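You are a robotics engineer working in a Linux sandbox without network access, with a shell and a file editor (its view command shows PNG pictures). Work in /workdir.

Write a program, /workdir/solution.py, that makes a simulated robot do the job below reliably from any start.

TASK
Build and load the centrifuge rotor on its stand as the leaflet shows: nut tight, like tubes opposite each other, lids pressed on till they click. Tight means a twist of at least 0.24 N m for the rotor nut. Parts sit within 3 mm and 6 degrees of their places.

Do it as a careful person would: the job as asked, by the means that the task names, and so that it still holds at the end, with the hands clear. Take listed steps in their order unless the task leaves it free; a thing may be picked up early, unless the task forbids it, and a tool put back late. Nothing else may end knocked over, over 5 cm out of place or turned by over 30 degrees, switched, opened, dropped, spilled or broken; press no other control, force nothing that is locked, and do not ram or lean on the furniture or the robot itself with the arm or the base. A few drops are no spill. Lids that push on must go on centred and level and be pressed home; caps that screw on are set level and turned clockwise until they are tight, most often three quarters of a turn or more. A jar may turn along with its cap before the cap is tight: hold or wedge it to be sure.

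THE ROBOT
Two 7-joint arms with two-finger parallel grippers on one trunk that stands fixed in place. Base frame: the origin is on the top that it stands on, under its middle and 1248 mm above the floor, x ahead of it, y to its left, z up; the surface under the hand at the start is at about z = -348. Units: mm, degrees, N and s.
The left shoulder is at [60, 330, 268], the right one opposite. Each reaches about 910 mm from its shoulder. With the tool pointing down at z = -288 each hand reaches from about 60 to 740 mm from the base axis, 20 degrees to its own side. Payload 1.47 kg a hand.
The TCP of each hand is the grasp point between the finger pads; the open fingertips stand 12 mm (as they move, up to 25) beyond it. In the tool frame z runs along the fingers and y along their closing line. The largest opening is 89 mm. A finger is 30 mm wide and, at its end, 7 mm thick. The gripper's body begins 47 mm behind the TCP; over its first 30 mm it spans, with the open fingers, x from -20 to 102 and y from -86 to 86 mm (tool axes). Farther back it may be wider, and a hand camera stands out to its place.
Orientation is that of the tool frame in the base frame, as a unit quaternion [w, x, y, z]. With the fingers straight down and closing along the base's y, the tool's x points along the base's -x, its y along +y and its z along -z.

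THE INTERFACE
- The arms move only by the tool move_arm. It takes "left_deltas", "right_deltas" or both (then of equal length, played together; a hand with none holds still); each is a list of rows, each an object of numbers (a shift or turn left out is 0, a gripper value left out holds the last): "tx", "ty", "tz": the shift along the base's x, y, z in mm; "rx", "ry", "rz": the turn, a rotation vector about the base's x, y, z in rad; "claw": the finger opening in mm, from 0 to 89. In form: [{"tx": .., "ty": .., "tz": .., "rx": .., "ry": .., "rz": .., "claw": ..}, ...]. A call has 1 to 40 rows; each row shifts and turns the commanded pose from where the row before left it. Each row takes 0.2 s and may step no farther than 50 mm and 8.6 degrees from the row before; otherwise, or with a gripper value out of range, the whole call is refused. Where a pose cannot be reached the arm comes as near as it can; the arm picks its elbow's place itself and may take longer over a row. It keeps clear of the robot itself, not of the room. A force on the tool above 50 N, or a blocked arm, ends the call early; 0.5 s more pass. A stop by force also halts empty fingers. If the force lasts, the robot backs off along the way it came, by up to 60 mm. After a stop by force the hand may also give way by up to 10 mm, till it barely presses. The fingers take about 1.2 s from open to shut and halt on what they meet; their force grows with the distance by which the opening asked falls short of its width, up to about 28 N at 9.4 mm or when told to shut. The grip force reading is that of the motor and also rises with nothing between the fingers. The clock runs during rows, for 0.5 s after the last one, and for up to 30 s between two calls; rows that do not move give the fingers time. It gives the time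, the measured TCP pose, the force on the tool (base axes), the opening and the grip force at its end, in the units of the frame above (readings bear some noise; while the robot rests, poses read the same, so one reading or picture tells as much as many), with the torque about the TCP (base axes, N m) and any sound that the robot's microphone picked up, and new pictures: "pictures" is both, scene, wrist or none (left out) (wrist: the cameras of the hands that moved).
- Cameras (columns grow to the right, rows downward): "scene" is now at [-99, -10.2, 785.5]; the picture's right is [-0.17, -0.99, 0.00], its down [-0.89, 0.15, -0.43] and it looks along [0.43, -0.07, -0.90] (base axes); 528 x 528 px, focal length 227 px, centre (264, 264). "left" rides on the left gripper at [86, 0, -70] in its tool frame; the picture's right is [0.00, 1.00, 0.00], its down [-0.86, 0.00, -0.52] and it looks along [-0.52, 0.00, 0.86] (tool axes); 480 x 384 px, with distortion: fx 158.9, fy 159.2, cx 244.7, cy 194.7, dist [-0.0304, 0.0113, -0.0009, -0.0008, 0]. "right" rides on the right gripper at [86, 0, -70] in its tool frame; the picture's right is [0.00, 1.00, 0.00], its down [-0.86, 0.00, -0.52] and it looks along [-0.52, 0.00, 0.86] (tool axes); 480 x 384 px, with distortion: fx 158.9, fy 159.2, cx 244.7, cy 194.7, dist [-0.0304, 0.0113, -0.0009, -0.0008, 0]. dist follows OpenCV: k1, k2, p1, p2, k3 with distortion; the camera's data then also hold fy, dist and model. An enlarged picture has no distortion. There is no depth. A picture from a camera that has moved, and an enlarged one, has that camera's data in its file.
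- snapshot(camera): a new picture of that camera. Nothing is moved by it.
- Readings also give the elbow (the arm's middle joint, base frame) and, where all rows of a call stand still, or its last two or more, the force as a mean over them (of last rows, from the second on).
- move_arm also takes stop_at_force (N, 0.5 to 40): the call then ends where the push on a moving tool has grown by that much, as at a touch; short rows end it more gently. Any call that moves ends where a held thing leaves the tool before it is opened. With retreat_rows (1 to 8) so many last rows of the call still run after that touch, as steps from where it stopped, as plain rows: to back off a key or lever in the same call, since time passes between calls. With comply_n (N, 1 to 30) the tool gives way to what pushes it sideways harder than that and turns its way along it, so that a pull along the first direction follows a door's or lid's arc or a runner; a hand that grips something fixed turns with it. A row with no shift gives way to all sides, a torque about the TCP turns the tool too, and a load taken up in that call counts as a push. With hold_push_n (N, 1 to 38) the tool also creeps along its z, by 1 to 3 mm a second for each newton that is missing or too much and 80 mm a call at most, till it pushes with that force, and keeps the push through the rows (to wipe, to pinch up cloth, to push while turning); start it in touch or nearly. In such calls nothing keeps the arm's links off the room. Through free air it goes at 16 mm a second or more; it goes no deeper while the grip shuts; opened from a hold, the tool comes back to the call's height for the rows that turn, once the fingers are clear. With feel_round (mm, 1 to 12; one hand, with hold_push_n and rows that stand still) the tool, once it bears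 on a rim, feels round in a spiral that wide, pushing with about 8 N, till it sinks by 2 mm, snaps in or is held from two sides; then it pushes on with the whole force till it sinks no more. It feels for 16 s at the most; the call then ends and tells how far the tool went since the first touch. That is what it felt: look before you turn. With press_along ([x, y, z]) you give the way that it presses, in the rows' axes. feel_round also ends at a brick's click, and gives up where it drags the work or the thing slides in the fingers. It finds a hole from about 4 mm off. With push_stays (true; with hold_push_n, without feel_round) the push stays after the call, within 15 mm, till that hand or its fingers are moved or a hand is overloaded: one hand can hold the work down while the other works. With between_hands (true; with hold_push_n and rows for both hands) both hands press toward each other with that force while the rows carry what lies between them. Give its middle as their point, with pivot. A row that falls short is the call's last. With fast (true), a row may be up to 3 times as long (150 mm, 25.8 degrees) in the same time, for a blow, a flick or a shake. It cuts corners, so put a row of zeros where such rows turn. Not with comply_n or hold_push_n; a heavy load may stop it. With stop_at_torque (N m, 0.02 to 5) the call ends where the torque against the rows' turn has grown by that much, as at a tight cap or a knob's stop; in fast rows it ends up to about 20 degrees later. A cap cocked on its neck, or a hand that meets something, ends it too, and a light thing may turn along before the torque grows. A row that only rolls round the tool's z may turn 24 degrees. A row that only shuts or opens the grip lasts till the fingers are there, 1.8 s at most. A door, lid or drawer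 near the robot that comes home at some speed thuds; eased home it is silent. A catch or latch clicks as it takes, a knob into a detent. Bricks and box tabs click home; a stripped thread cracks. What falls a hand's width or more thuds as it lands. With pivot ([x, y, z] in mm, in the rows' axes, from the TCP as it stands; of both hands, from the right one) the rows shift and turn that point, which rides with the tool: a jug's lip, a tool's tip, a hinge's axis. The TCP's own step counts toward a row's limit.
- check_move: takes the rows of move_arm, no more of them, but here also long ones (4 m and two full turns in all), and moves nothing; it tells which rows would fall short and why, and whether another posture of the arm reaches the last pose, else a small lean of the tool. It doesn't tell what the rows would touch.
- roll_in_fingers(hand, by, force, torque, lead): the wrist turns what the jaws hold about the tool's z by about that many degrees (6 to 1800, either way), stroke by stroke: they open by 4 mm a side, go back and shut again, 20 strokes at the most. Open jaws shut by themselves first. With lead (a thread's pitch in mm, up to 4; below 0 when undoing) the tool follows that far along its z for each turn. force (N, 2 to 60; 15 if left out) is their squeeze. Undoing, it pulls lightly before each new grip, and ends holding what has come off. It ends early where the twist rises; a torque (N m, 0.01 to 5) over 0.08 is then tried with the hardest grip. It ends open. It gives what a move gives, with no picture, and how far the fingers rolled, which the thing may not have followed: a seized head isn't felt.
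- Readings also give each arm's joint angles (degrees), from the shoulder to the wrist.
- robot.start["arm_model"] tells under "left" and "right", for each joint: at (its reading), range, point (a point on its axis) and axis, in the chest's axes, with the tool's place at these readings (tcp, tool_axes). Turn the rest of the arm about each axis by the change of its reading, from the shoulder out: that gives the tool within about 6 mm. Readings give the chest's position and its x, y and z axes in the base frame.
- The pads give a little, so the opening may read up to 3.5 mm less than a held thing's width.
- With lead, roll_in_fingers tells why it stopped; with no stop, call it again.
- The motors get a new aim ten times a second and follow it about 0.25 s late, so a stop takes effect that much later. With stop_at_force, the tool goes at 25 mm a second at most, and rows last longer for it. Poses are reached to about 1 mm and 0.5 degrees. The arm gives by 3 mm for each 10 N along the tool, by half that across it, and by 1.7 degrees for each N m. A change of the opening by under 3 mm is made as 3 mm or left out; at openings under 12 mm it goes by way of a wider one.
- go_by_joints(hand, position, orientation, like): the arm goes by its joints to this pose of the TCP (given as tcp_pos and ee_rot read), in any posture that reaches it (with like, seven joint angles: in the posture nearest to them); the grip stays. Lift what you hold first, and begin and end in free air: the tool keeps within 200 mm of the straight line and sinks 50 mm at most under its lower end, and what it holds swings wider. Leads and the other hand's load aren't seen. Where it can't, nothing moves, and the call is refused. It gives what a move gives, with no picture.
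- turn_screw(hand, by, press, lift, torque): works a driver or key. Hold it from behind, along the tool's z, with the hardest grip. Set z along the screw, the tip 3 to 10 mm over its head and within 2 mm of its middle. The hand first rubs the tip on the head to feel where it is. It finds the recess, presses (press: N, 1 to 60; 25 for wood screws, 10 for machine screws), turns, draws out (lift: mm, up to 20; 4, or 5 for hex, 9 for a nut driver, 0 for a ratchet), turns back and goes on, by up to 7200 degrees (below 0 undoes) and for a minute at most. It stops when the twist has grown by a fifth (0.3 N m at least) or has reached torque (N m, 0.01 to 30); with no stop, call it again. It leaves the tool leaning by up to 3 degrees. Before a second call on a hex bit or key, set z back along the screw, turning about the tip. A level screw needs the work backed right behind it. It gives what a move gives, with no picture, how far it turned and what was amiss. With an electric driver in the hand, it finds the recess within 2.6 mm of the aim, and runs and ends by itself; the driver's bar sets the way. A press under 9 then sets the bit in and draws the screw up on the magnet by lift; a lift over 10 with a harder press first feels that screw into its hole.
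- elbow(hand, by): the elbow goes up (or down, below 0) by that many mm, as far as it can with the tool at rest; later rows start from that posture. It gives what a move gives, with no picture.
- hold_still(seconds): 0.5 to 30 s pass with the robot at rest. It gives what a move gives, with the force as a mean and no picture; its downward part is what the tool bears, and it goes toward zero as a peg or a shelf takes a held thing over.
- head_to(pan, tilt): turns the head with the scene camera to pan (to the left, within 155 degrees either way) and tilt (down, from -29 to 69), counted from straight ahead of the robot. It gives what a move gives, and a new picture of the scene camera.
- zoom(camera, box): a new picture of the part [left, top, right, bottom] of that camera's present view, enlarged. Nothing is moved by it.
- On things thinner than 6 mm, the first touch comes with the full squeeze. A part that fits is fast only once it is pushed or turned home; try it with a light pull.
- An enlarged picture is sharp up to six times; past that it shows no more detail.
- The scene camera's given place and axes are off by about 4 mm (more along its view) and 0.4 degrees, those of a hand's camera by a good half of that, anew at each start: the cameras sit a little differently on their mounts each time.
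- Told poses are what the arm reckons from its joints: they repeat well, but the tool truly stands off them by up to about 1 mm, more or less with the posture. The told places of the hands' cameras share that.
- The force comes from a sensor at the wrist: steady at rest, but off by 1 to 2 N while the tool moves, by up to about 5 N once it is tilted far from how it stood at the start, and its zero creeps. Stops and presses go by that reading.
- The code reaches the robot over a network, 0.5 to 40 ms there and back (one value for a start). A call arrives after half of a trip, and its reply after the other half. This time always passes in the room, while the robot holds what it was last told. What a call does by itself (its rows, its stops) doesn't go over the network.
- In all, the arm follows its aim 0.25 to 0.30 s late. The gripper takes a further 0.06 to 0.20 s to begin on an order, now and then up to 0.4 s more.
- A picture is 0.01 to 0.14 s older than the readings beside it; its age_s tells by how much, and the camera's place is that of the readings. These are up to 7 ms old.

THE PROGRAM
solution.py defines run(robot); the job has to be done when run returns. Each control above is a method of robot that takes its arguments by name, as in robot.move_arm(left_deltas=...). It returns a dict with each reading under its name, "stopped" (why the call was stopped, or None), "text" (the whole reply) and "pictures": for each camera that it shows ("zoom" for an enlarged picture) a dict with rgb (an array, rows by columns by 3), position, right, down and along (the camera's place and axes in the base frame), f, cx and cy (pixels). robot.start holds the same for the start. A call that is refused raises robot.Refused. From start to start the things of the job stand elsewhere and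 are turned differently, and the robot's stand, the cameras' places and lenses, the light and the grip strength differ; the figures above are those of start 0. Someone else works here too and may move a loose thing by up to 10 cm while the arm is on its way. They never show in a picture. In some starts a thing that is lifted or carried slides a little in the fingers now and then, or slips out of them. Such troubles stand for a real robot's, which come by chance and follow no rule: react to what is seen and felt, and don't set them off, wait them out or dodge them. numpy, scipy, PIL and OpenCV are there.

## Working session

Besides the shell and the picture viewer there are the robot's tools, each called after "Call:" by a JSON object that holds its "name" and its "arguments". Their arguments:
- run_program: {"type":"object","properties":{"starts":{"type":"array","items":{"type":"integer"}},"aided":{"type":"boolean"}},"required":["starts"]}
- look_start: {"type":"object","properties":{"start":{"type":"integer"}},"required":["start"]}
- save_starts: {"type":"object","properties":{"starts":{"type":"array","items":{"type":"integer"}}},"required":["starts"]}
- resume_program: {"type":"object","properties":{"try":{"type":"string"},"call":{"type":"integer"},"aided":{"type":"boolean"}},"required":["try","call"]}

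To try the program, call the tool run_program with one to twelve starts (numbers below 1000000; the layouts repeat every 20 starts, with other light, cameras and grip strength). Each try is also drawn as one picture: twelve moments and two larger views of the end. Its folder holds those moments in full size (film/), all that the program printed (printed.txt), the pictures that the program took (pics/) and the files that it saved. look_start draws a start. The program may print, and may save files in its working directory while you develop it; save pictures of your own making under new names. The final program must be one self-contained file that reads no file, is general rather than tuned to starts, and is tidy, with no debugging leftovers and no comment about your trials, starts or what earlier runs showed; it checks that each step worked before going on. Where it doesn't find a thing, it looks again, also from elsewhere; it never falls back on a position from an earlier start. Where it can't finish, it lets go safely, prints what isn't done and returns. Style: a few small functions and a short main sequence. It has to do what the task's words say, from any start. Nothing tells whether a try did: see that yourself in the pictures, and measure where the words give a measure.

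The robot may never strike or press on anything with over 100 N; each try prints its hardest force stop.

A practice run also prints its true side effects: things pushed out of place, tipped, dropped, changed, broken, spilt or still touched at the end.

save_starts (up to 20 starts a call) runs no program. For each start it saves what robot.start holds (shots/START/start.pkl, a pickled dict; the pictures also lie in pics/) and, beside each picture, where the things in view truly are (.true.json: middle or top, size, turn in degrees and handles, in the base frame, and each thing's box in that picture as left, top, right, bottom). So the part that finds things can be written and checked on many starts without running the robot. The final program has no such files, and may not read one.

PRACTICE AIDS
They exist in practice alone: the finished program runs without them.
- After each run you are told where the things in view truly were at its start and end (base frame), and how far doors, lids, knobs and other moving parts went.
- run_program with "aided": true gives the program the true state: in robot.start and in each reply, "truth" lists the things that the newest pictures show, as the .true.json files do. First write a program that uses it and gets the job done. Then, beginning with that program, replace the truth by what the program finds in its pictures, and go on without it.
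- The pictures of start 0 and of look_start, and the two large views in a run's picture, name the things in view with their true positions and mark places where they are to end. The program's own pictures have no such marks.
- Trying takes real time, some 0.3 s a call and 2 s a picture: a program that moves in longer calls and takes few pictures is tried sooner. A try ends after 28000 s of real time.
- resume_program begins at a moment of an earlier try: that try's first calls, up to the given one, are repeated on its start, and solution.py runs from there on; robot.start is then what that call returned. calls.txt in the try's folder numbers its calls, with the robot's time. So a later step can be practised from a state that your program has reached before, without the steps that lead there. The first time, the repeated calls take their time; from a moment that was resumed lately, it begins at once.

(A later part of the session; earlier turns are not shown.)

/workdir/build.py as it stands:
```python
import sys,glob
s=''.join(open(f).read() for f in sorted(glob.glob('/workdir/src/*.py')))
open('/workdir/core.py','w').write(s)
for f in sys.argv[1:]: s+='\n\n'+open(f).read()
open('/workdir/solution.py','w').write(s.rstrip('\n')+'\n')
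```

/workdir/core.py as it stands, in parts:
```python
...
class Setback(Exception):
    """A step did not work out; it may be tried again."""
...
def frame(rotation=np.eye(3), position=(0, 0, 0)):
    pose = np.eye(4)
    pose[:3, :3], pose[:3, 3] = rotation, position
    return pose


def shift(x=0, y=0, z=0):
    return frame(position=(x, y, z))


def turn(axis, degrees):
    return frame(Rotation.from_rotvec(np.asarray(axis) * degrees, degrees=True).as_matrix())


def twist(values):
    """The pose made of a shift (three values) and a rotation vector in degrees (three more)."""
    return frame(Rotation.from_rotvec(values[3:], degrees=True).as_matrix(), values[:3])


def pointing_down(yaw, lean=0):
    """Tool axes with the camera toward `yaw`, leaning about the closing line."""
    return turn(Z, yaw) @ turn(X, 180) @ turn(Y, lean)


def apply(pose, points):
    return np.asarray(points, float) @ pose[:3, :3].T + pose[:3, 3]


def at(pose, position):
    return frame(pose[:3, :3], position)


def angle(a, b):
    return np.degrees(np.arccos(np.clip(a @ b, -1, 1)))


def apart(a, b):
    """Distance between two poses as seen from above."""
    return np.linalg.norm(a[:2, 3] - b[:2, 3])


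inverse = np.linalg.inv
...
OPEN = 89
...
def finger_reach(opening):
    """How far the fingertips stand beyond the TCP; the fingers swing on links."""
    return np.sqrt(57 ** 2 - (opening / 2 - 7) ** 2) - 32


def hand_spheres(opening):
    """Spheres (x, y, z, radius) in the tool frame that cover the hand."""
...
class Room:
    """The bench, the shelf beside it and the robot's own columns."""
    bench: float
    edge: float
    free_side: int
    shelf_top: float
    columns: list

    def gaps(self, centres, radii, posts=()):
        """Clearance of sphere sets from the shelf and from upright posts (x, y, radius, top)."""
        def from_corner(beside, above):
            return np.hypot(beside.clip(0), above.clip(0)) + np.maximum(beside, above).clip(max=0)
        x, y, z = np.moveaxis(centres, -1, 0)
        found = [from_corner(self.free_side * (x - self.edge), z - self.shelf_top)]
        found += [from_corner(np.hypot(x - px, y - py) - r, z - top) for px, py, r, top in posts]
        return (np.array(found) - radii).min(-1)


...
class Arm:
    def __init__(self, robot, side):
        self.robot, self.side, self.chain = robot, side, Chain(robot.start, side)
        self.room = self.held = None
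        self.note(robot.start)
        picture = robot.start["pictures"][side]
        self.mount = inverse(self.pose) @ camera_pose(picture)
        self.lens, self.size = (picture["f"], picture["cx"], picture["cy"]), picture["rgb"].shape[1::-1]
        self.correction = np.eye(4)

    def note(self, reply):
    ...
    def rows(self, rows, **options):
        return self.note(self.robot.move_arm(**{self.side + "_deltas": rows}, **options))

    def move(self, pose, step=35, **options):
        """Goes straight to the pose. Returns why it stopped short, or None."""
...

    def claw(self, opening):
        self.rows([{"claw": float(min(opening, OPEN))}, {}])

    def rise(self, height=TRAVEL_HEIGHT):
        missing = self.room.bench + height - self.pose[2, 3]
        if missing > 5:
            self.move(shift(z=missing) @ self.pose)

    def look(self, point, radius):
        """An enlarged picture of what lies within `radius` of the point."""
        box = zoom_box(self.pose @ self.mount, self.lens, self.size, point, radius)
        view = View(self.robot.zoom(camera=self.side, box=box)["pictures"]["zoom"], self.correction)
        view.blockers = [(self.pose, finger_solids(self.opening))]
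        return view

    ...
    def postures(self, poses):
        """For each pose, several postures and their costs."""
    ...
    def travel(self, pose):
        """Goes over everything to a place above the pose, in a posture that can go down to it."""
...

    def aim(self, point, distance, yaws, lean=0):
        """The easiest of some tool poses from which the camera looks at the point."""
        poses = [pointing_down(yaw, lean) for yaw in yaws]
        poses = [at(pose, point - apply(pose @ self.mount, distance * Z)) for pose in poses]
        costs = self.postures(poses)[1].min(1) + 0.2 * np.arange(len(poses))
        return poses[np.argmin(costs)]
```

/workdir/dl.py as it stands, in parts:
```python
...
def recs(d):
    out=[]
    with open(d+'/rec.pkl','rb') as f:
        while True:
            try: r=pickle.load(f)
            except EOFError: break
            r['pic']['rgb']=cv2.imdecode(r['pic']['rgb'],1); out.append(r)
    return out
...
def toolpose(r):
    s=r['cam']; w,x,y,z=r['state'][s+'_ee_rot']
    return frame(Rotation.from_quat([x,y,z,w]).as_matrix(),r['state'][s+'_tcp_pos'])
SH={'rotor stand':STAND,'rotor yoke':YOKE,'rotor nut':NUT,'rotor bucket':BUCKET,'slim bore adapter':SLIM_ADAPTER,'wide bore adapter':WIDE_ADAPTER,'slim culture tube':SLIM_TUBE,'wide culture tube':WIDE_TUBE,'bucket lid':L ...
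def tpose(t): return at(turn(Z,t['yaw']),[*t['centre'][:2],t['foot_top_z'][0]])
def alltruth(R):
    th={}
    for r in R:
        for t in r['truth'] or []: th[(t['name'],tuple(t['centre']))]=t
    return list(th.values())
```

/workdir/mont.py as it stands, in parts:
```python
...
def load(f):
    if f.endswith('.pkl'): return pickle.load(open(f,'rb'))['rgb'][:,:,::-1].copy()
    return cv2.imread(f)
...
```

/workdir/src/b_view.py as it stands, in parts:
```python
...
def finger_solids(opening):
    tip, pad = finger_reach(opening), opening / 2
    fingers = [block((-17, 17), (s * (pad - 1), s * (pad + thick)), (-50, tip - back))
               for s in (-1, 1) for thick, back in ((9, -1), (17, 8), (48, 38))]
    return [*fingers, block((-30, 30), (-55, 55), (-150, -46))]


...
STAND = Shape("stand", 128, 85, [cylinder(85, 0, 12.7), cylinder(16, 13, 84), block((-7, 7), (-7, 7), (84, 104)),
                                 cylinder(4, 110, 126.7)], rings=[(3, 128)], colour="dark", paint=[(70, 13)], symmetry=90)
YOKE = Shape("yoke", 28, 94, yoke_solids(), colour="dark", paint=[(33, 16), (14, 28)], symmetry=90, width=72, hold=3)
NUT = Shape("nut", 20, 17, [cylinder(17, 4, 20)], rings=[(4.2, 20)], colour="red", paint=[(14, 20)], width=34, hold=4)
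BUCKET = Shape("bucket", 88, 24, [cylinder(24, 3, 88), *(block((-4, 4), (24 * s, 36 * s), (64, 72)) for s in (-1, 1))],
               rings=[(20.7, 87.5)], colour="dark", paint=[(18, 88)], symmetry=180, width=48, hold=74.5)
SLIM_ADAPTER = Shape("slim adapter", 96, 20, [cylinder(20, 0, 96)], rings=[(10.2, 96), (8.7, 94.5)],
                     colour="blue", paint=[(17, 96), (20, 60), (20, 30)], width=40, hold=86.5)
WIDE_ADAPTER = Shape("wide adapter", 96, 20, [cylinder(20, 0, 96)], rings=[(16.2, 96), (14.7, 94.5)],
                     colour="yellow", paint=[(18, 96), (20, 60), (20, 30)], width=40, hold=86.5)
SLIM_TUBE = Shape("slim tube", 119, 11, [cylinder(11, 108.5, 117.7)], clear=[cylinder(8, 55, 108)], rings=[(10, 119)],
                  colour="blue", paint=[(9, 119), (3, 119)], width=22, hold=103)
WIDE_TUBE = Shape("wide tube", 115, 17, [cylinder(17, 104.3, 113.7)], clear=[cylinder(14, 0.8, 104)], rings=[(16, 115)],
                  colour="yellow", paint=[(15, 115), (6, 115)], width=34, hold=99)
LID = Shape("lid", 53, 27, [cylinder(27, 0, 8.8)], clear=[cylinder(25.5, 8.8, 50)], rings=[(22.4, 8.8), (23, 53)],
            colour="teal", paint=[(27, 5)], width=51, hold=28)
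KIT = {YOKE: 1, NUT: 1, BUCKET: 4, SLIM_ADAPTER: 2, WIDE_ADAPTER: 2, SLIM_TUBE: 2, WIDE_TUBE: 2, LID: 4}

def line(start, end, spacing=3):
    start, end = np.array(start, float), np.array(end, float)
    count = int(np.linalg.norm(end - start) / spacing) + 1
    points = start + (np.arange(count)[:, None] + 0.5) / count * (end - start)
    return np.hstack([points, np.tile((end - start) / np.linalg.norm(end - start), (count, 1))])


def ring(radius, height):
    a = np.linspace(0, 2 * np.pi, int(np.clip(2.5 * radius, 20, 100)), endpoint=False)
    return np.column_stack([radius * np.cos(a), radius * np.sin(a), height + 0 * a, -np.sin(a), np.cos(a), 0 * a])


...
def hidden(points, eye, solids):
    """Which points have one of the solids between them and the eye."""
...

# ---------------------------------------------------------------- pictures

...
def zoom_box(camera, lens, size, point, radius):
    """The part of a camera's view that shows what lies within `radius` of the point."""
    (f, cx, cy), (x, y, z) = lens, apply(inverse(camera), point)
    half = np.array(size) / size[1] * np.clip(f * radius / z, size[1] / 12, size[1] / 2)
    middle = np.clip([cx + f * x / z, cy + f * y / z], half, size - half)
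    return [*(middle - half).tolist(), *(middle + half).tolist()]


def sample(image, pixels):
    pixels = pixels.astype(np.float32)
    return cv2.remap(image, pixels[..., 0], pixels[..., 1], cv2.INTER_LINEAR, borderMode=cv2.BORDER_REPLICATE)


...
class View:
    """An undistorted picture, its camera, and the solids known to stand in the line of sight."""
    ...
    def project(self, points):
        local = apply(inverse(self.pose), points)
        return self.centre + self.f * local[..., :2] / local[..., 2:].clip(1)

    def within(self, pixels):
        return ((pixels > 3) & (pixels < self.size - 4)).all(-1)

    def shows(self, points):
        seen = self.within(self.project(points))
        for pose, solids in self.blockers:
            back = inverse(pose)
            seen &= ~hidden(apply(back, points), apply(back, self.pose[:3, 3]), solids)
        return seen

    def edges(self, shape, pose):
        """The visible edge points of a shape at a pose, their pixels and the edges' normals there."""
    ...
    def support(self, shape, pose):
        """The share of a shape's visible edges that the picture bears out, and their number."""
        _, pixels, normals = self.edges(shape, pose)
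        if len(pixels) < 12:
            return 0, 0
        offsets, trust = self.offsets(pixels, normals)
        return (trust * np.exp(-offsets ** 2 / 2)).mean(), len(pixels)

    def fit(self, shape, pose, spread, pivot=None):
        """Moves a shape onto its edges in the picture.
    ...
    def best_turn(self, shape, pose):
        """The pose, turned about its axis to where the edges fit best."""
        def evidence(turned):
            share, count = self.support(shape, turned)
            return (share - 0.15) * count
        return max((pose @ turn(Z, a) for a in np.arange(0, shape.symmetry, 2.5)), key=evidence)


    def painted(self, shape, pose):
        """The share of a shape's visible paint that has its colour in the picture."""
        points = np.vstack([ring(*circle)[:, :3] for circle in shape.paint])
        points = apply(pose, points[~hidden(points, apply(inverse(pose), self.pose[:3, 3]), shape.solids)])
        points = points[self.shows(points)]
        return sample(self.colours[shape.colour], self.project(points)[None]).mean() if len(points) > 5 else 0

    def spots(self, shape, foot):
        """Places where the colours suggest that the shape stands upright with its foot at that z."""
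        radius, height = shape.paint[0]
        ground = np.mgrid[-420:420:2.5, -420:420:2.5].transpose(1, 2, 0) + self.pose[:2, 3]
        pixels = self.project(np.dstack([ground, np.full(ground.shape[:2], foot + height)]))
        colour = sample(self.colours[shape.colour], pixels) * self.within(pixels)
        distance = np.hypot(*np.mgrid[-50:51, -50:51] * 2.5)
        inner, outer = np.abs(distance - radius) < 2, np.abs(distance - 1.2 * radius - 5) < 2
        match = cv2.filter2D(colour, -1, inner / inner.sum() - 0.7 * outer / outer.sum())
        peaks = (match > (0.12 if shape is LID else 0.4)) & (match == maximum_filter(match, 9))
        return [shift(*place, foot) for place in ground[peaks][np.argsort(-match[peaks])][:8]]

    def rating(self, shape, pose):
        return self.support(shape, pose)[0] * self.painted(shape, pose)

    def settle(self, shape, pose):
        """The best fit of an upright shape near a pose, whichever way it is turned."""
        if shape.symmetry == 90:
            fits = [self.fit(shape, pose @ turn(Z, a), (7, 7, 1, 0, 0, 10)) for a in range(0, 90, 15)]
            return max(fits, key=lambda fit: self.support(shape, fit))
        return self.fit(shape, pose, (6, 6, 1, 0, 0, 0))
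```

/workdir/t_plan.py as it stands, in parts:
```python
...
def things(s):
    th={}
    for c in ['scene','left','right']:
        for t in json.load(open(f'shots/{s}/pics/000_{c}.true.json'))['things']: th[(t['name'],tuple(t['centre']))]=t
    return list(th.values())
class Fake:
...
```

```bash
cd /workdir && python3 - <<'EOF'
s=open('src/b_view.py').read()
a=s.index('    def spots(self')
s=s[:a]+'''    def spots(self, shape, foot):
        """Places where the colours suggest that the shape stands with its foot at that z, best first."""
        radius, height = shape.paint[0]
        depth = (foot + height - self.pose[2, 3]) / self.pose[2, 2]
        cell = max(radius / 8, depth * self.size[0] / self.f / 500)
        ground = cell * np.mgrid[-200:200, -200:200].T + apply(self.pose, depth * Z)[:2]
        ground = np.dstack([ground, np.full(ground.shape[:2], foot + height)])
        pixels = self.project(ground)
        colour = sample(self.colours[shape.colour], pixels) * self.within(pixels)
        distance = np.hypot(*np.mgrid[-20:21, -20:21])
        inner, outer = (np.abs(distance - r / cell) < 0.8 for r in (radius, 1.4 * radius + 4))
        match = cv2.filter2D(colour, -1, inner / inner.sum() - outer / outer.sum())
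        peaks = (match > (0.1 if shape is LID else 0.35)) & (match == maximum_filter(match, 9))
        order = np.argsort(-match[peaks] * self.shows(ground[peaks]))[:KIT.get(shape, 1) + 3]
        return [Part(shape, shift(*place[:2], foot), rating)
                for place, rating in zip(ground[peaks][order], match[peaks][order])]

    def rated(self, shape, pose):
        return Part(shape, pose, self.support(shape, pose)[0] * self.painted(shape, pose))

    def settle(self, shape, pose):
        """The best fit of a shape near a pose, whichever way it is turned about its axis."""
        if shape is YOKE:
            fits = [self.fit(shape, pose @ turn(Z, a), (7, 7, 1, 0, 0, 10)) for a in range(0, 90, 15)]
            return self.rated(shape, max(fits, key=lambda fit: self.support(shape, fit)))
        part = self.rated(shape, self.fit(shape, pose, (6, 6, 1, 0, 0, 0)))
        if shape.symmetry and part.rating > LIKELY:
            return self.rated(shape, self.fit(shape, self.best_turn(shape, part.pose), (1, 1, 1, 0, 0, 2)))
        return part

    def covers(self, part, other):
        """Whether `other` appears where the picture is already explained by `part`."""
        eye, back = self.pose[:3, 3], inverse(part.pose)
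        beyond = eye + 3 * (apply(other.pose, other.shape.paint[0][1] * Z) - eye)
        return (part.shape.colour == other.shape.colour
                and hidden(apply(back, [beyond]), apply(back, eye), part.shape.solids)[0])
'''
s=s.replace('''def line(start''','''LIKELY = 0.25


@dataclass(eq=False)
class Part:
    """A shape at a pose, and how well a picture bore it out."""
    shape: Shape
    pose: np.ndarray
    rating: float = 0

    def middle(self):
        return apply(self.pose, self.shape.height / 2 * Z)

    def posts(self):
        """Upright cylinders (x, y, radius, top) that cover the part."""
        found, slant = [], np.hypot(*self.pose[:2, 2])
        for solid in (*self.shape.solids, *self.shape.clear):
            middle, half = (solid[3:5] + solid[:2]) / 2, (solid[3:5] - solid[:2]) / 2
            radius = half[0] if solid[6] else np.hypot(*half)
            for height in np.linspace(solid[5], solid[2], 5):
                x, y, z = apply(self.pose, [*middle, height])
                found.append((x, y, radius, z + radius * slant))
        return found[::5] if self.pose[2, 2] > 0.99 else found


def line(start''',1).replace('''LID: 4}


LIKELY''','''LID: 4}
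LIKELY''')
open('src/b_view.py','w').write(s)

s=open('src/d_arm.py').read()
a=s.index('    def aim(self')
s=s[:a]+'''    def easiest(self, poses):
        return poses[np.argmin(self.postures(poses)[1].min(1) + 0.2 * np.arange(len(poses)))]

    def inspect(self, point, radius, distance, turns, lean=0, beside=(0, 0)):
        """A picture of the point from that far, with the camera at one of the `turns` from the open side."""
        poses = [pointing_down(self.room.outward + yaw, lean) for yaw in turns]
        pose = self.easiest([at(pose, point - apply(pose @ self.mount, (*beside, distance))) for pose in poses])
        self.travel(pose)
        self.glide(pose)
        return self.look(point, radius)

    def park(self):
        """Waits high up at its own side of the bench."""
        place = (self.room.edge + 250 * self.room.free_side, 500 * self.sign, self.room.bench + 380)
        if np.linalg.norm(self.pose[:3, 3] - place) > 20:
            self.travel(self.easiest([at(pointing_down(yaw), place) for yaw in range(0, 360, 45)]))

'''
s=s.replace('''    def claw(self''','''    def glide(self, pose, **options):
        """Goes straight to the pose through what should be free air."""
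        stopped = self.move(pose, **options)
        if stopped:
            raise Setback(f"the {self.side} hand was stopped: {stopped}")

    def claw(self''')
s=s.replace('''        self.room = self.held = None
''','''        self.sign = 1 if side == "left" else -1
        self.room = self.stand = self.held = None
''')
s=s.replace('''    columns: list

''','''    columns: list

    @property
    def outward(self):
        return 90 - 90 * self.free_side

''')
s=s.replace("            self.move(shift(z=missing) @ self.pose)","            self.glide(shift(z=missing) @ self.pose)")
s=s.replace('''        view.blockers = [(self.pose, finger_solids(self.opening))]
''','''        view.blockers = [(self.pose, finger_solids(self.opening))]
''')
open('src/d_arm.py','w').write(s)
EOF
cat > src/e_bench.py <<'EOF'

# ---------------------------------------------------------------- finding things

SHELF_RISE = 348
STAND_VIEWS = ((0, 0, 190), (-85, 0, 210), (85, 0, 210), (40, -18, 200), (-40, 18, 230))


def stand_guesses(view, levels):
    guesses = [spot for level in levels for spot in view.spots(STAND, level)]
    return sorted(guesses, key=lambda spot: -spot.rating)


def find_stand(robot):
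    """The stand as the head camera sees it, and the picture in which it was found."""
    pan, tilt = robot.start["head pan, tilt"]
    for aside in (0, 25, -25):
        reply = robot.head_to(pan=pan + aside, tilt=tilt) if aside else robot.start
        picture = reply["pictures"]["scene"]
        scene, tried = View(picture), []
        for guess in stand_guesses(scene, range(-500, 150, 50)):
            pixel = scene.project(guess.middle())
            if len(tried) < 6 and all(np.linalg.norm(pixel - other) > 20 for other in tried):
                tried.append(pixel)
                box = zoom_box(scene.pose, (scene.f, *scene.centre), scene.size, guess.middle(), 190)
                view = View(robot.zoom(camera="scene", box=box)["pictures"]["zoom"])
                for closer in stand_guesses(view, range(-500, 150, 25))[:3]:
                    pivot = at(view.pose, closer.pose[:3, 3])
                    pose = view.fit(STAND, closer.pose, (10, 10, 90, 0, 0, 0), pivot)
                    stand = view.rated(STAND, view.fit(STAND, pose, (3, 3, 25, 0, 0, 0), pivot))
                    if stand.rating > 0.4:
                        return stand.pose, scene
    raise Setback("the stand is not to be seen")


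def find_room(scene, stand):
    """Finds the shelf's edge: the step from shade to light on the way from the stand to the shelf."""
    x, y, bench = stand[:3, 3]
    free_side = 1 if bench < -SHELF_RISE / 2 else -1
    xs, ys = x - free_side * np.arange(100, 480, 2), y + np.arange(-300, 300, 4)
    strip = np.dstack([*np.meshgrid(xs, ys), np.full((len(ys), len(xs)), bench + SHELF_RISE)])
    light = sample(scene.tone, scene.project(strip)).mean(2)
    edge = xs[1 + (light[:, 2:] - light[:, :-2]).clip(-0.06, 0.06).mean(0).argmax()]
    columns = [(60, 330, 55, 330), (60, -330, 55, 330), (0, 0, 45, 900)]
    return Room(bench, edge, free_side, bench + SHELF_RISE + 3, columns)


def calibrate(arm, stand):
    """Finds the stand as this arm reckons, and how the hand camera really sits, from several sides."""
    view = arm.inspect(stand[:3, 3] + 50 * Z, 140, 330, (0, 45, -45, 90, -90, 180))
    stand = view.fit(STAND, stand, (20, 20, 25, 0, 0, 0))
    views = []
    for yaw, lean, distance in STAND_VIEWS:
        try:
            views.append(arm.inspect(stand[:3, 3] + 80 * Z, 65, distance, yaw + np.array([0, 20, -20, 180]), lean))
        except Setback:
            continue
    places = [view.fit(STAND, stand, (9, 9, 9, 0, 0, 0)) for view in views]
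    yaw = max(range(0, 90, 3), key=lambda a: sum(v.support(STAND, p @ turn(Z, a))[0] for v, p in zip(views, places)))
    matches = []
    for view, place in zip(views, places):
        pose = view.fit(STAND, place @ turn(Z, yaw), (3, 3, 3, 0.4, 0.4, 3))
        points, pixels, normals = view.edges(STAND, pose)
        offsets, trust = view.offsets(pixels, normals)
        if view.support(STAND, pose)[0] > LIKELY:
            matches.append((view, apply(inverse(pose), points), pixels + offsets[:, None] * normals, normals, trust))
    if len(matches) < 3:
        raise Setback(f"the {arm.side} hand camera doesn't see the stand well")

    def solution(values):
        return twist(values[:6]), shift(*values[6:9]) @ stand @ turn(Z, yaw + values[9])

    def misfit(values):
        correction, pose = solution(values)
        errors = [values / (3, 3, 3, 0.3, 0.3, 0.3, 9, 9, 9, 5)]
        for view, points, pixels, normals, trust in matches:
            view.pose = view.told @ correction
            errors.append(trust * ((view.project(apply(pose, points)) - pixels) * normals).sum(1))
        return np.concatenate(errors)

    rough = least_squares(misfit, np.zeros(10), loss="soft_l1").x
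    arm.correction, arm.stand = solution(least_squares(misfit, rough, loss="cauchy").x)


class Workplace:
    """The two arms and what they have seen on the bench."""

    def __init__(self, robot):
        self.arms = [Arm(robot, side) for side in ("left", "right")]
        self.loose, self.built, self.rack = [], [], []
        self.stand, scene = find_stand(robot)
        self.room = find_room(scene, self.stand)
        for arm in self.arms:
            arm.room = self.room
        for arm in self.arms:
            calibrate(self.use(arm), self.stand)
            scene.pose = shift(*(arm.stand - self.stand)[:3, 3]) @ scene.pose
            self.stand = arm.stand
            vars(self.room).update(vars(find_room(scene, self.stand)))

    def use(self, arm):
        for other in self.arms:
            if other is not arm:
                other.park()
        return arm

    def missing(self, shape):
        """How many parts of the shape are not on the rotor yet."""
        return KIT[shape] - sum(step.shape is shape for step in self.built)

    def on_bench(self, shape, pose):
        return at(pose, [*pose[:2, 3], self.room.bench + (RACK_FLOOR if shape is SLIM_TUBE else 0)])

    def observe(self, view):
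        """Brings the list of loose parts up to date with a picture."""
        kept = []
        spots = [spot for shape in KIT if self.missing(shape)
                 for spot in view.spots(shape, self.on_bench(shape, self.stand)[2, 3])
                 if apart(spot.pose, self.stand) > STAND.radius + 10]
        for part in sorted((view.settle(spot.shape, spot.pose) for spot in spots), key=lambda part: -part.rating):
            if part.rating > LIKELY and not any(view.covers(other, part) for other in kept):
                kept.append(part)
        self.loose = [part for part in self.loose if not view.refutes(part, self.loose)]
        for part in kept:
            rivals = [other for other in self.loose if apart(other.pose, part.pose) < 30]
            if all(other.rating < part.rating for other in rivals):
                self.loose = [other for other in self.loose if other not in rivals] + [part]

    def known(self, shape):
        """The likeliest loose parts of the shape."""
        parts = sorted((part for part in self.loose if part.shape is shape), key=lambda part: -part.rating)
        return parts[:self.missing(shape)]

    def survey(self, depths=(400, 170), sides=(170, 440), turned=0):
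        """Looks over the bench with both hand cameras, at these distances from the shelf and the stand."""
        for arm in self.arms[::-1]:
            self.use(arm)
            for depth, side in product(depths, sides):
                point = (self.room.edge + self.room.free_side * (depth + 60), self.stand[1, 3] + arm.sign * side,
                         self.room.bench + 50)
                turns = turned + arm.sign * np.array([0, 45, -45, 90, -90, 180])
                try:
                    self.observe(arm.inspect(np.array(point), 230, 350, turns, 15, (0, -75)))
                except Setback:
                    continue

    def note_rack(self):
        """The rack runs along the line through the slim tubes."""
        tubes = [part.pose[:2, 3] for part in self.known(SLIM_TUBE)]
        if len(tubes) == 2:
            places = np.linspace(-0.6, 1.6, 12)[:, None] * (tubes[1] - tubes[0]) + tubes[0]
            self.rack = [(x, y, 28, self.room.bench + 60) for x, y in places]

    def furnishings(self):
        """Posts where the rack and the leaning leaflet may be."""
        room = self.room
        return self.rack + [(room.edge + room.free_side * depth, self.stand[1, 3] + y, 22, room.bench + top)
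                            for depth, top in ((105, 50), (65, 110), (25, 170)) for y in range(-240, 241, 30)]

    def obstacles(self, but):
        """Posts that cover the rotor and the loose parts, but for one."""
        parts = [Part(STAND, self.stand), *(Part(step.shape, self.stand @ step.seat) for step in self.built)]
        parts += [part for shape in KIT for part in self.known(shape) if apart(part.pose, but.pose) > 15]
        return [post for part in parts for post in part.posts()]

EOF
python3 - <<'EOF'
s=open('/workdir/src/b_view.py').read()
s+='''
    def refutes(self, part, others):
        """Whether the picture has a clear view of the part's place and shows no such part there."""
        eye, paint = self.pose[:3, 3], apply(part.pose, ring(*part.shape.paint[0])[:, :3])
        way = eye - part.middle()
        if not self.shows(paint).all() or part.shape is LID and angle(way / np.linalg.norm(way), Z) < 25:
            return False
        for other in others:
            back = inverse(other.pose)
            if other is not part and hidden(apply(back, paint), apply(back, eye), other.shape.solids).any():
                return False
        return self.rated(part.shape, self.fit(part.shape, part.pose, (5, 5, 1, 0, 0, 4))).rating < 0.6 * LIKELY

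'''
s=s.replace("LIKELY = 0.25\n","LIKELY = 0.25\nRACK_FLOOR = 5\n")
open('/workdir/src/b_view.py','w').write(s)
EOF
cat > src/f_job.py <<'EOF'

# ---------------------------------------------------------------- the job

HOVER = 178
NUT_TORQUE = 0.35
NUT_PITCH = 1.25


@dataclass(eq=False)
class Step:
    """A part to be put on an earlier one (or the stand), at `offset` in that one's frame.

    `proud` is how far above its place it comes to rest before it is screwed or pressed home.
    """
    shape: Shape
    base: "Step"
    offset: np.ndarray
    proud: float = 0

    def __post_init__(self):
        self.seat = (self.base.seat if self.base else np.eye(4)) @ self.offset


def leaflet():
    stand = Step(STAND, None, np.eye(4))
    yoke, nut = Step(YOKE, stand, shift(z=84)), Step(NUT, stand, shift(z=112), proud=7.5)
    buckets = [Step(BUCKET, yoke, turn(Z, 90 * i) @ shift(71.5, 0, -54)) for i in (0, 2, 1, 3)]
    adapters = [Step(shape, bucket, shift(z=4))
                for shape, bucket in zip(2 * [SLIM_ADAPTER] + 2 * [WIDE_ADAPTER], buckets)]
    tubes = [Step(shape, adapter, shift(z=5)) for shape, adapter in zip(2 * [SLIM_TUBE] + 2 * [WIDE_TUBE], adapters)]
    lids = [Step(LID, bucket, shift(z=82), proud=3) for bucket in buckets]
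    return [yoke, nut, *buckets, *adapters, *tubes, *lids]


def aligned(goal, pose, symmetry):
    """`goal`, turned about its axis as near to `pose` as the symmetry allows."""
    local = inverse(goal) @ pose
    yaw = np.degrees(np.arctan2(local[1, 0] - local[0, 1], local[0, 0] + local[1, 1]))
    return goal @ turn(Z, round(yaw / symmetry) * symmetry if symmetry else yaw)


def grips(shape):
    """Tool poses in the part's frame, by yaw and lean, and how much each is disliked."""
    yaws, leans = np.arange(0, 360, 90 if shape is YOKE else 15), np.array([0, 10, -10, 20, -20])
    heights = shape.hold + finger_reach(shape.width) * np.cos(np.radians(leans)) + 15 * np.sin(np.radians(abs(leans)))
    poses = [[at(pointing_down(yaw, lean), height * Z) for lean, height in zip(leans, heights)] for yaw in yaws]
    trunnions_hidden = (shape is BUCKET) * 3 * np.cos(np.radians(yaws[:, None])) ** 2
    return np.array(poses), abs(leans) / 3 + trunnions_hidden


def hand_gaps(place, tools, opening, posts):
    hand = hand_spheres(opening)
    centres = hand[:, :3] @ np.swapaxes(tools[..., :3, :3], -1, -2) + tools[..., None, :3, 3]
    near = [post for post in posts if np.linalg.norm(post[:2] - centres.reshape(-1, 3)[0, :2]) < 300]
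    return place.room.gaps(centres, hand[:, 3], near)[1:].min(0, initial=50)


def choose_grip(place, step, part):
    """The cost, arm and grip (tool pose in the part's frame) that suit both the part's place and its seat."""
    poses, dislike = grips(part.shape)
    opening = part.shape.width + 16
    gaps = hand_gaps(place, part.pose @ poses, opening, place.obstacles(part))
    loose_gaps = hand_gaps(place, part.pose @ poses, opening, place.furnishings())
    dislike = dislike + ((14 - gaps).clip(0) / 2) ** 2 + ((10 - loose_gaps).clip(0, 25) / 4) ** 2
    period = int(len(poses) * part.shape.symmetry / 360) or 1
    choices = []
    for arm in place.arms:
        take, put = (arm.postures((pose @ poses).reshape(-1, 4, 4))[1].min(1).reshape(poses.shape[:2])
                     for pose in (part.pose, arm.stand @ step.seat))
        put = np.min([np.roll(put, by, 0) for by in range(0, len(poses), period)], 0)
        cost = np.where(gaps > 1, dislike + take + put.clip(max=80), np.inf)
        best = np.unravel_index(cost.argmin(), cost.shape)
        choices.append((cost[best], arm, poses[best]))
    return min(choices, key=lambda choice: choice[0])


def locate(place, shape):
    """Where parts of the shape stand; looks over the bench again if none is known."""
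    for depths, sides, turned in (((300, 100), (60, 330), 30), ((480, 240, 60), (100, 300, 500), -40)):
        if not place.known(shape):
            place.survey(depths, sides, turned)
    if not place.known(shape):
        raise Setback(f"no {shape.name} is to be seen")
    return place.known(shape)


def fetch(place, step):
    """Picks up a part for the step and returns the arm that holds it."""
    shape = step.shape
    choices = [(*choose_grip(place, step, part), part) for part in locate(place, shape)]
    cost, arm, grip, part = min(choices, key=lambda choice: choice[0])
    if not np.isfinite(cost):
        raise Setback(f"the {shape.name} is out of reach")
    place.use(arm).claw(shape.width + 16)
    arm.travel(part.pose @ grip)
    place.observe(arm.look(part.middle(), 170))
    if not any(apart(part.pose, other.pose) < 8 for other in place.known(shape)):
        raise Setback(f"the {shape.name} is not where it was")
    arm.glide(shift(z=shape.height - shape.hold + 20) @ part.pose @ grip)
    view = arm.look(part.middle(), shape.radius + 45)
    part = view.rated(shape, view.fit(shape, part.pose, (7, 7, 1, 0, 0, 6 * bool(shape.symmetry))))
    place.loose = [other for other in place.loose if apart(other.pose, part.pose) > 20]
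    if part.rating < LIKELY:
        raise Setback(f"the {shape.name} is not where it was")
    arm.glide(shift(z=shape.height - shape.hold + 8) @ part.pose @ grip)
    arm.glide(part.pose @ grip, step=5, stop_at_force=6)
    arm.claw(0)
    if abs(arm.opening - shape.width + 1) > 3:
        raise Setback(f"the fingers missed the {shape.name}")
    arm.held = Part(shape, inverse(arm.pose) @ part.pose)
    arm.glide(shift(z=70) @ arm.pose, step=10)
    return arm


def look_at_held(arm):
    """Measures how the part sits between the fingers, where it may have slid."""
    shape, pose = arm.held.shape, arm.pose @ arm.held.pose
    view = arm.look(apply(pose, 0.65 * shape.height * Z), max(shape.radius + 15, 0.5 * shape.height))
    pivot = frame(np.column_stack([np.cross(arm.pose[:3, 1], pose[:3, 2]), arm.pose[:3, 1], pose[:3, 2]]),
                  apply(pose, (shape.hold + 8) * Z))
    spin = 4 * bool(shape.symmetry)
    fits = [view.rated(shape, view.fit(shape, pose, spread, pivot))
            for spread in ((2, 0.7, 2, 0.3, 1, spin), (5, 0.7, 12, 0.3, 12, spin))]
    part = fits[fits[1].rating > 1.15 * fits[0].rating]
    if part.rating < 0.6 * LIKELY:
        raise Setback(f"the {shape.name} is not seen in the hand")
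    arm.held = Part(shape, inverse(arm.pose) @ part.pose)


def look_at_built(place, arm, step, spread):
    """Measures a part of the rotor."""
    pose = arm.stand @ step.seat
    view = arm.look(apply(pose, 0.8 * step.shape.height * Z), step.shape.radius + 30)
    view.blockers += [(arm.stand @ other.seat, other.shape.solids) for other in place.built if other is not step]
    if arm.held:
        view.blockers.append((arm.pose @ arm.held.pose, [*arm.held.shape.solids, *arm.held.shape.clear]))
    pose = view.fit(step.shape, pose, (*spread, 0, 0, 2 * bool(step.shape.symmetry)))
    return Part(step.shape, pose, view.support(step.shape, pose)[0])


def hover(place, arm, step):
    """Carries the part to above its seat and returns its goal as the hand camera sees it."""
    seat, shape = arm.stand @ step.seat, step.shape
    tools = [seat @ turn(Z, yaw) @ inverse(arm.held.pose) for yaw in range(0, 360, shape.symmetry or 15)]
    tool = arm.easiest(tools)
    back = -35 * np.cross(tool[:3, 1], -Z)
    arm.travel(tool)
    arm.glide(shift(*back[:2], HOVER - step.seat[2, 3]) @ tool)
    look_at_held(arm)
    base = look_at_built(place, arm, step.base, (4, 4, 0.7))
    if base.rating < LIKELY:
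        raise Setback(f"the {step.base.shape.name} is not seen in its place")
    return aligned(base.pose @ step.offset, arm.pose @ arm.held.pose, shape.symmetry)


def lower(arm, step, goal):
    """Lowers the part till it bears and returns how far above its resting place that is."""
    tool = goal @ inverse(arm.held.pose)
    entry = step.base.shape.height - step.offset[2, 3]
    arm.glide(shift(z=HOVER - step.seat[2, 3]) @ tool)
    for height in (entry + 12, entry + 4, step.proud - 6):
        if arm.move(shift(z=height) @ tool, step=5, stop_at_force=8):
            break
    return arm.pose[2, 3] - tool[2, 3] - step.proud


def tighten(arm):
    for _ in range(6):
        reply = arm.note(arm.robot.roll_in_fingers(hand=arm.side, by=1080, torque=NUT_TORQUE, lead=NUT_PITCH))
        if "rose to the torque asked for" in reply["text"]:
            return
    raise Setback("the nut doesn't come tight")


def press_lid(arm, goal):
    """Pushes the lid till it clicks: first as it is held, then harder with the shut fingers on its top."""
    if "snap" in arm.rows([{}] * 10, hold_push_n=20, press_along=[0, 0, -1])["text"]:
        return
    release(arm, LID)
    arm.claw(20)
    top = at(arm.pose, apply(goal, (LID.height + finger_reach(20)) * Z))
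    arm.glide(shift(z=15) @ top)
    arm.move(top, step=3, stop_at_force=5)
    if "snap" not in arm.rows([{}] * 20, hold_push_n=38, press_along=[0, 0, -1])["text"]:
        raise Setback("the lid doesn't click")


def release(arm, shape):
    arm.claw(shape.width + 14)
    arm.held = None
    arm.glide(shift(z=shape.height - shape.hold + 25) @ arm.pose, step=15)


def mount(place, arm, step):
    """Puts the held part in its seat and checks that it sits there."""
    for _ in range(4):
        goal = hover(place, arm, step)
        if abs(lower(arm, step, goal)) < 3:
            break
    else:
        raise Setback(f"the {step.shape.name} doesn't go in")
    if step.shape is NUT:
        tighten(arm)
    if step.shape is LID:
        press_lid(arm, goal)
    release(arm, step.shape)
    arm.claw(OPEN)
    seen = look_at_built(place, arm, step, (4, 4, 6))
    step.seat = inverse(arm.stand) @ seen.pose
    place.built.append(step)


def complete(place, step):
    for _ in range(4):
        try:
            return mount(place, fetch(place, step), step)
        except Setback as setback:
            trouble = setback
            if any(arm.held for arm in place.arms):
                raise
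            for arm in place.arms:
                arm.rise()
    raise trouble


def run(robot):
    place = Workplace(robot)
    place.survey()
    place.note_rack()
    for step in leaflet():
        complete(place, step)
    for arm in place.arms:
        arm.park()
EOF
cat > dev/trace.py <<'EOF'
np.set_printoptions(suppress=True,precision=1,linewidth=220)
_NAMES={'rotor stand':STAND,'rotor yoke':YOKE,'rotor nut':NUT,'rotor bucket':BUCKET,'slim bore adapter':SLIM_ADAPTER,'wide bore adapter':WIDE_ADAPTER,'slim culture tube':SLIM_TUBE,'wide culture tube':WIDE_TUBE,'bucket lid':LID}
_R=[None]
def _six(p): return np.r_[p[:3,3],Rotation.from_matrix(p[:3,:3]).as_rotvec(degrees=True)]
def _f(v):
    if isinstance(v,np.ndarray): return str(_six(v)) if v.shape==(4,4) else (str(v) if v.size<8 else '..')
    if isinstance(v,Part): return f'<{v.shape.name} {_six(v.pose)} r{v.rating:.2f}>'
    if isinstance(v,Step): return f'[{v.shape.name}]'
    if isinstance(v,Shape): return v.name
    if isinstance(v,Arm): return v.side
    if isinstance(v,float): return '%.2f'%v
    if isinstance(v,(tuple,list)): return '('+' '.join(_f(x) for x in v)+')'
    if isinstance(v,(int,str)) or v is None: return str(v)
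    return ''
def _wrap(owner,name,after=None):
    fn=owner[name] if isinstance(owner,dict) else getattr(owner,name)
    def w(*a,**k):
        r=_R[0]; old=r.tag; r.tag=name
        try: out=fn(*a,**k)
        except Setback as e:
            print(f'#{r.n} !! {name}',_f(a),e); raise
        finally: r.tag=old
        print(f'#{r.n} {name}',_f(a),'->',_f(out),after(*a) if after else ''); return out
    if isinstance(owner,dict): owner[name]=w
    else: setattr(owner,name,w)
_g=globals()
_wrap(_g,'find_stand'); _wrap(_g,'calibrate',lambda a,s:f'corr {_six(a.correction)} stand {_six(a.stand)} edge {a.room.edge:.1f}')
_wrap(Workplace,'survey',lambda p,*a:'\n   '+'\n   '.join(_f(x)+('' if x in p.known(x.shape) else ' extra') for x in sorted(p.loose,key=lambda x:x.shape.name)))
_wrap(_g,'fetch',lambda p,s:' '.join(f'{_f(a.held)} w{a.opening} q{np.degrees(a.joints).round()}' for a in p.arms if a.held))
_wrap(_g,'look_at_held',lambda a:_f(a.held)); _wrap(_g,'look_at_built',lambda p,a,s,sp:'nominal '+_f(a.stand@s.seat))
_wrap(_g,'lower',lambda a,s,g:f'F{a.force} T{a.torque*100}')
for _n in ('tighten','press_lid'): _wrap(_g,_n)
_run=run
def run(robot):
    _R[0]=Rec(robot)
    try: _run(_R[0])
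    finally: print('calls',_R[0].n,'time',_R[0].state.get('time'),'real',round(_tm.time()-_R[0].t0),'cpu',round(_tm.process_time()))
EOF
cat > dev/rec.py <<'EOF'
import pickle as _pk, time as _tm
class Rec:
    """dev: records pictures + truth."""
    def __init__(s, robot):
        s.r=robot; s.Refused=robot.Refused; s.start=robot.start; s.log=[]; s.tag=''; s.state={}; s.n=0; s.t0=_tm.time(); s.seen=[]
    def __getattr__(s, name):
        f=getattr(s.r,name)
        def call(**k):
            try: r=f(**k)
            except s.Refused as e: print(f'#{s.n} refused',name,e); raise
            s.n+=1
            s.state.update({a:b for a,b in r.items() if a.startswith(('left_','right_','time'))})
            odd=[l for l in r['text'].split('\n') if name!='zoom' and not l.startswith(('left','right','chest','head','time','hardest','stops')) and 'as much as was asked' not in l and l.strip()]
            if odd: print(f'#{s.n}   {name}:',' | '.join(odd)[:400])
            for cam,p in (r.get('pictures') or {}).items():
                p=dict(p); p['rgb']=cv2.imencode('.png',p['rgb'])[1]
                with open('rec.pkl','ab') as o: _pk.dump(dict(n=s.n,tag=s.tag,cam=k.get('camera',cam),pic=p,truth=r.get('truth'),state=dict(s.state)),o)
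            return r
        return call
EOF
python3 build.py dev/rec.py dev/trace.py && python3 -c "import solution" && wc -l core.py && cat > t_obs.py <<'EOF'
from dl import *
from t_plan import things,Fake
import time
for d,s in (('runs/011_start1',1),('runs/011_start14',14)):
    R=recs(d); th=alltruth(R+[dict(truth=things(s))])
    class Rb:
        start=Fake(s).start
        def zoom(s,**k): print(k); return {'pictures':{'zoom':R[0]['pic']}}
    t0=time.time(); S,scene=find_stand(Rb()); print(S[:3,3],th[0]['centre'],find_room(scene,S).edge,time.time()-t0)
    W=Workplace.__new__(Workplace); W.loose=[];W.built=[];W.stand=tpose(th[0]);W.room=find_room(scene,W.stand)
    for side in ('left','right'):
        views=[]
        for r in R:
            if r['tag']=='cal' and r['cam']==side: v=View(r['pic']); v.blockers=[(toolpose(r),finger_solids(89))]; views.append(v)
        class A:
            it=iter([views[5]]+views[:5]); side='x'
            def inspect(s,*a): return next(s.it)
        a=A(); t0=time.time(); calibrate(a,S); print(a.correction[:3,3],Rotation.from_matrix(a.correction[:3,:3]).as_rotvec(degrees=True),(a.stand-W.stand)[:3,3],np.degrees(np.arctan2(a.stand[1,0],a.stand[0,0])),th[0]['yaw'],'\n',np.load(f'{d}/{side}_cal.npy'),time.time()-t0)
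        for r in R:
            if r['tag']=='survey' and r['cam']==side:
                t0=time.time(); v=View(r['pic'],a.correction); v.blockers=[(toolpose(r),finger_solids(89))]; W.observe(v); print('%.1f'%(time.time()-t0),end=' ')
    print()
    for p in sorted(W.loose,key=lambda p:p.shape.name):
        t=min([t for t in th if SH[t['name']] is p.shape],key=lambda t:apart(tpose(t),p.pose))
        print(p.shape.name,p.pose[:3,3],'%.2f err %.1f'%(p.rating,apart(tpose(t),p.pose)),(np.degrees(np.arctan2(p.pose[1,0],p.pose[0,0]))-t['yaw']+10)%p.shape.symmetry-10 if p.shape.symmetry else '')
EOF
python3 t_obs.py
```

```text
1072 core.py
{'camera': 'scene', 'box': [273.31985648913246, 28.4614194036441, 361.31985648913246, 116.4614194036441]}
[184.5   7.9  -4. ] [186.0, -1.0, 64.0] 508.4605835284852 0.9825787544250488
[-2.5  1.9  1.8] [-0.   0.   0.2] [ 0.3 -0.2  0.3] 6.740074730219916 -83.0 
 [-2.3  2.5  2.5  0.2 -0.1  0.2  0.3 -0.1  0.3 -0.4] 0.6337502002716064
3.5 3.2 3.4 3.3 [-1.  -0.8 -4.6] [-0.  -0.1  0.1] [ 1.5 -1.2 -0.3] 7.010557131456112 -83.0 
 [-0.8 -0.2 -4.7  0.1 -0.2  0.2  1.6 -1.2  0.1 -0.3] 0.6218571662902832
3.3 2.5 3.0 2.5 
bucket [111.5 225.6  -0.1] 0.71 err 0.7 -0.6411344949953843
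bucket [248.7 407.3  -0.1] 0.79 err 1.7 0.3405488682618891
bucket [161.3 466.6   0.2] 0.73 err 1.4 0.7275516292382065
bucket [372.8 365.   -0.6] 0.70 err 2.8 1.6681727771110957
lid [ 314.7 -194.2    0. ] 0.71 err 117.3 
lid [ 139.4 -149.1   -0.1] 0.61 err 1.4 
lid [ 225.9 -159.2   -0.1] 0.56 err 85.6 
lid [ 208.7 -243.8   -0. ] 0.42 err 1.1 
nut [350.2 480.3  -0. ] 0.83 err 1.3 
slim adapter [ 123.1 -230.1   -0.5] 0.50 err 2.3 
slim adapter [ 458.9 -285.9   -0.4] 0.37 err 2.1 
slim tube [ 120.2 -330.2    5. ] 0.27 err 171.0 
slim tube [ 275.1 -406.     4.9] 0.63 err 1.4 
slim tube [ 387.7 -405.4    5. ] 0.60 err 1.7 
wide adapter [ 237.8 -338.7   -0.2] 0.45 err 2.8 
wide tube [ 218.5 -488.3   -0.3] 0.64 err 1.6 
wide tube [ 298.2 -493.1   -0.2] 0.67 err 1.7 
wide tube [ 363.5 -328.5   -0.1] 0.38 err 176.5 
yoke [258.7 210.9  -0.7] 0.77 err 1.9 0.07867383896088143
yoke [ 566.2 -409.6   -0.1] 0.26 err 692.4 70.46610767752307
{'camera': 'scene', 'box': [218.8760597772294, 222.87594497382224, 306.8760597772294, 310.87594497382224]}
[ 388.3   44.9 -356.1] [387.0, 43.0, -284.0] 136.3221600785601 0.8557853698730469
[ 0.  -2.1  0.1] [-0.2  0.1  0.1] [-0.3 -0.   0.4] -0.8528080203029463 89.0 
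 [ 0.4 -1.4  0.7  0.   0.   0.3 -0.2  0.   0.4 -0.1] 0.6307973861694336
2.8 2.6 3.1 2.5 [-2.3 -0.2  1. ] [-0.   0.  -0.1] [-1.4  1.   0.2] -0.9053864933699619 89.0 
 [-1.7  0.4  1.3  0.2 -0.1  0.2 -1.4  1.   0.2 -0.2] 0.5954155921936035
3.6 2.8 3.5 2.5 
bucket [ 524.5 -340.8 -347.9] 0.62 err 1.7 -2.104679976947409
bucket [ 625.8 -212.  -348.6] 0.59 err 2.4 0.251952428027721
bucket [ 237.6 -435.4 -348. ] 0.62 err 0.7 0.4953965967895897
bucket [ 336.5 -332.7 -348. ] 0.57 err 1.5 -1.890574361336828
lid [ 557.1  500.8 -348.1] 0.49 err 379.3 
lid [ 361.8  303.9 -348. ] 0.35 err 253.9 
lid [ 536.7  121.9 -348.3] 0.47 err 2.3 
lid [ 407.2  187.9 -348. ] 0.73 err 147.3 
nut [ 538.3 -105.2 -348. ] 0.72 err 0.8 
slim adapter [ 448.4  311.3 -348.6] 0.52 err 1.6 
slim adapter [ 188.4  333.5 -347.9] 0.41 err 0.8 
slim tube [ 376.3  455.3 -343. ] 0.74 err 0.4 
slim tube [ 263.8  454.8 -343.1] 0.52 err 0.2 
wide adapter [ 258.5  312.6 -348.2] 0.49 err 2.6 
wide adapter [ 521.6   30.  -348.6] 0.44 err 2.8 
wide tube [ 636.4  257.8 -348.4] 0.66 err 0.9 
wide tube [ 256.8  544.6 -348.4] 0.56 err 0.5 
yoke [ 390.9 -161.3 -349. ] 0.73 err 2.5 0.3878255912290882
```

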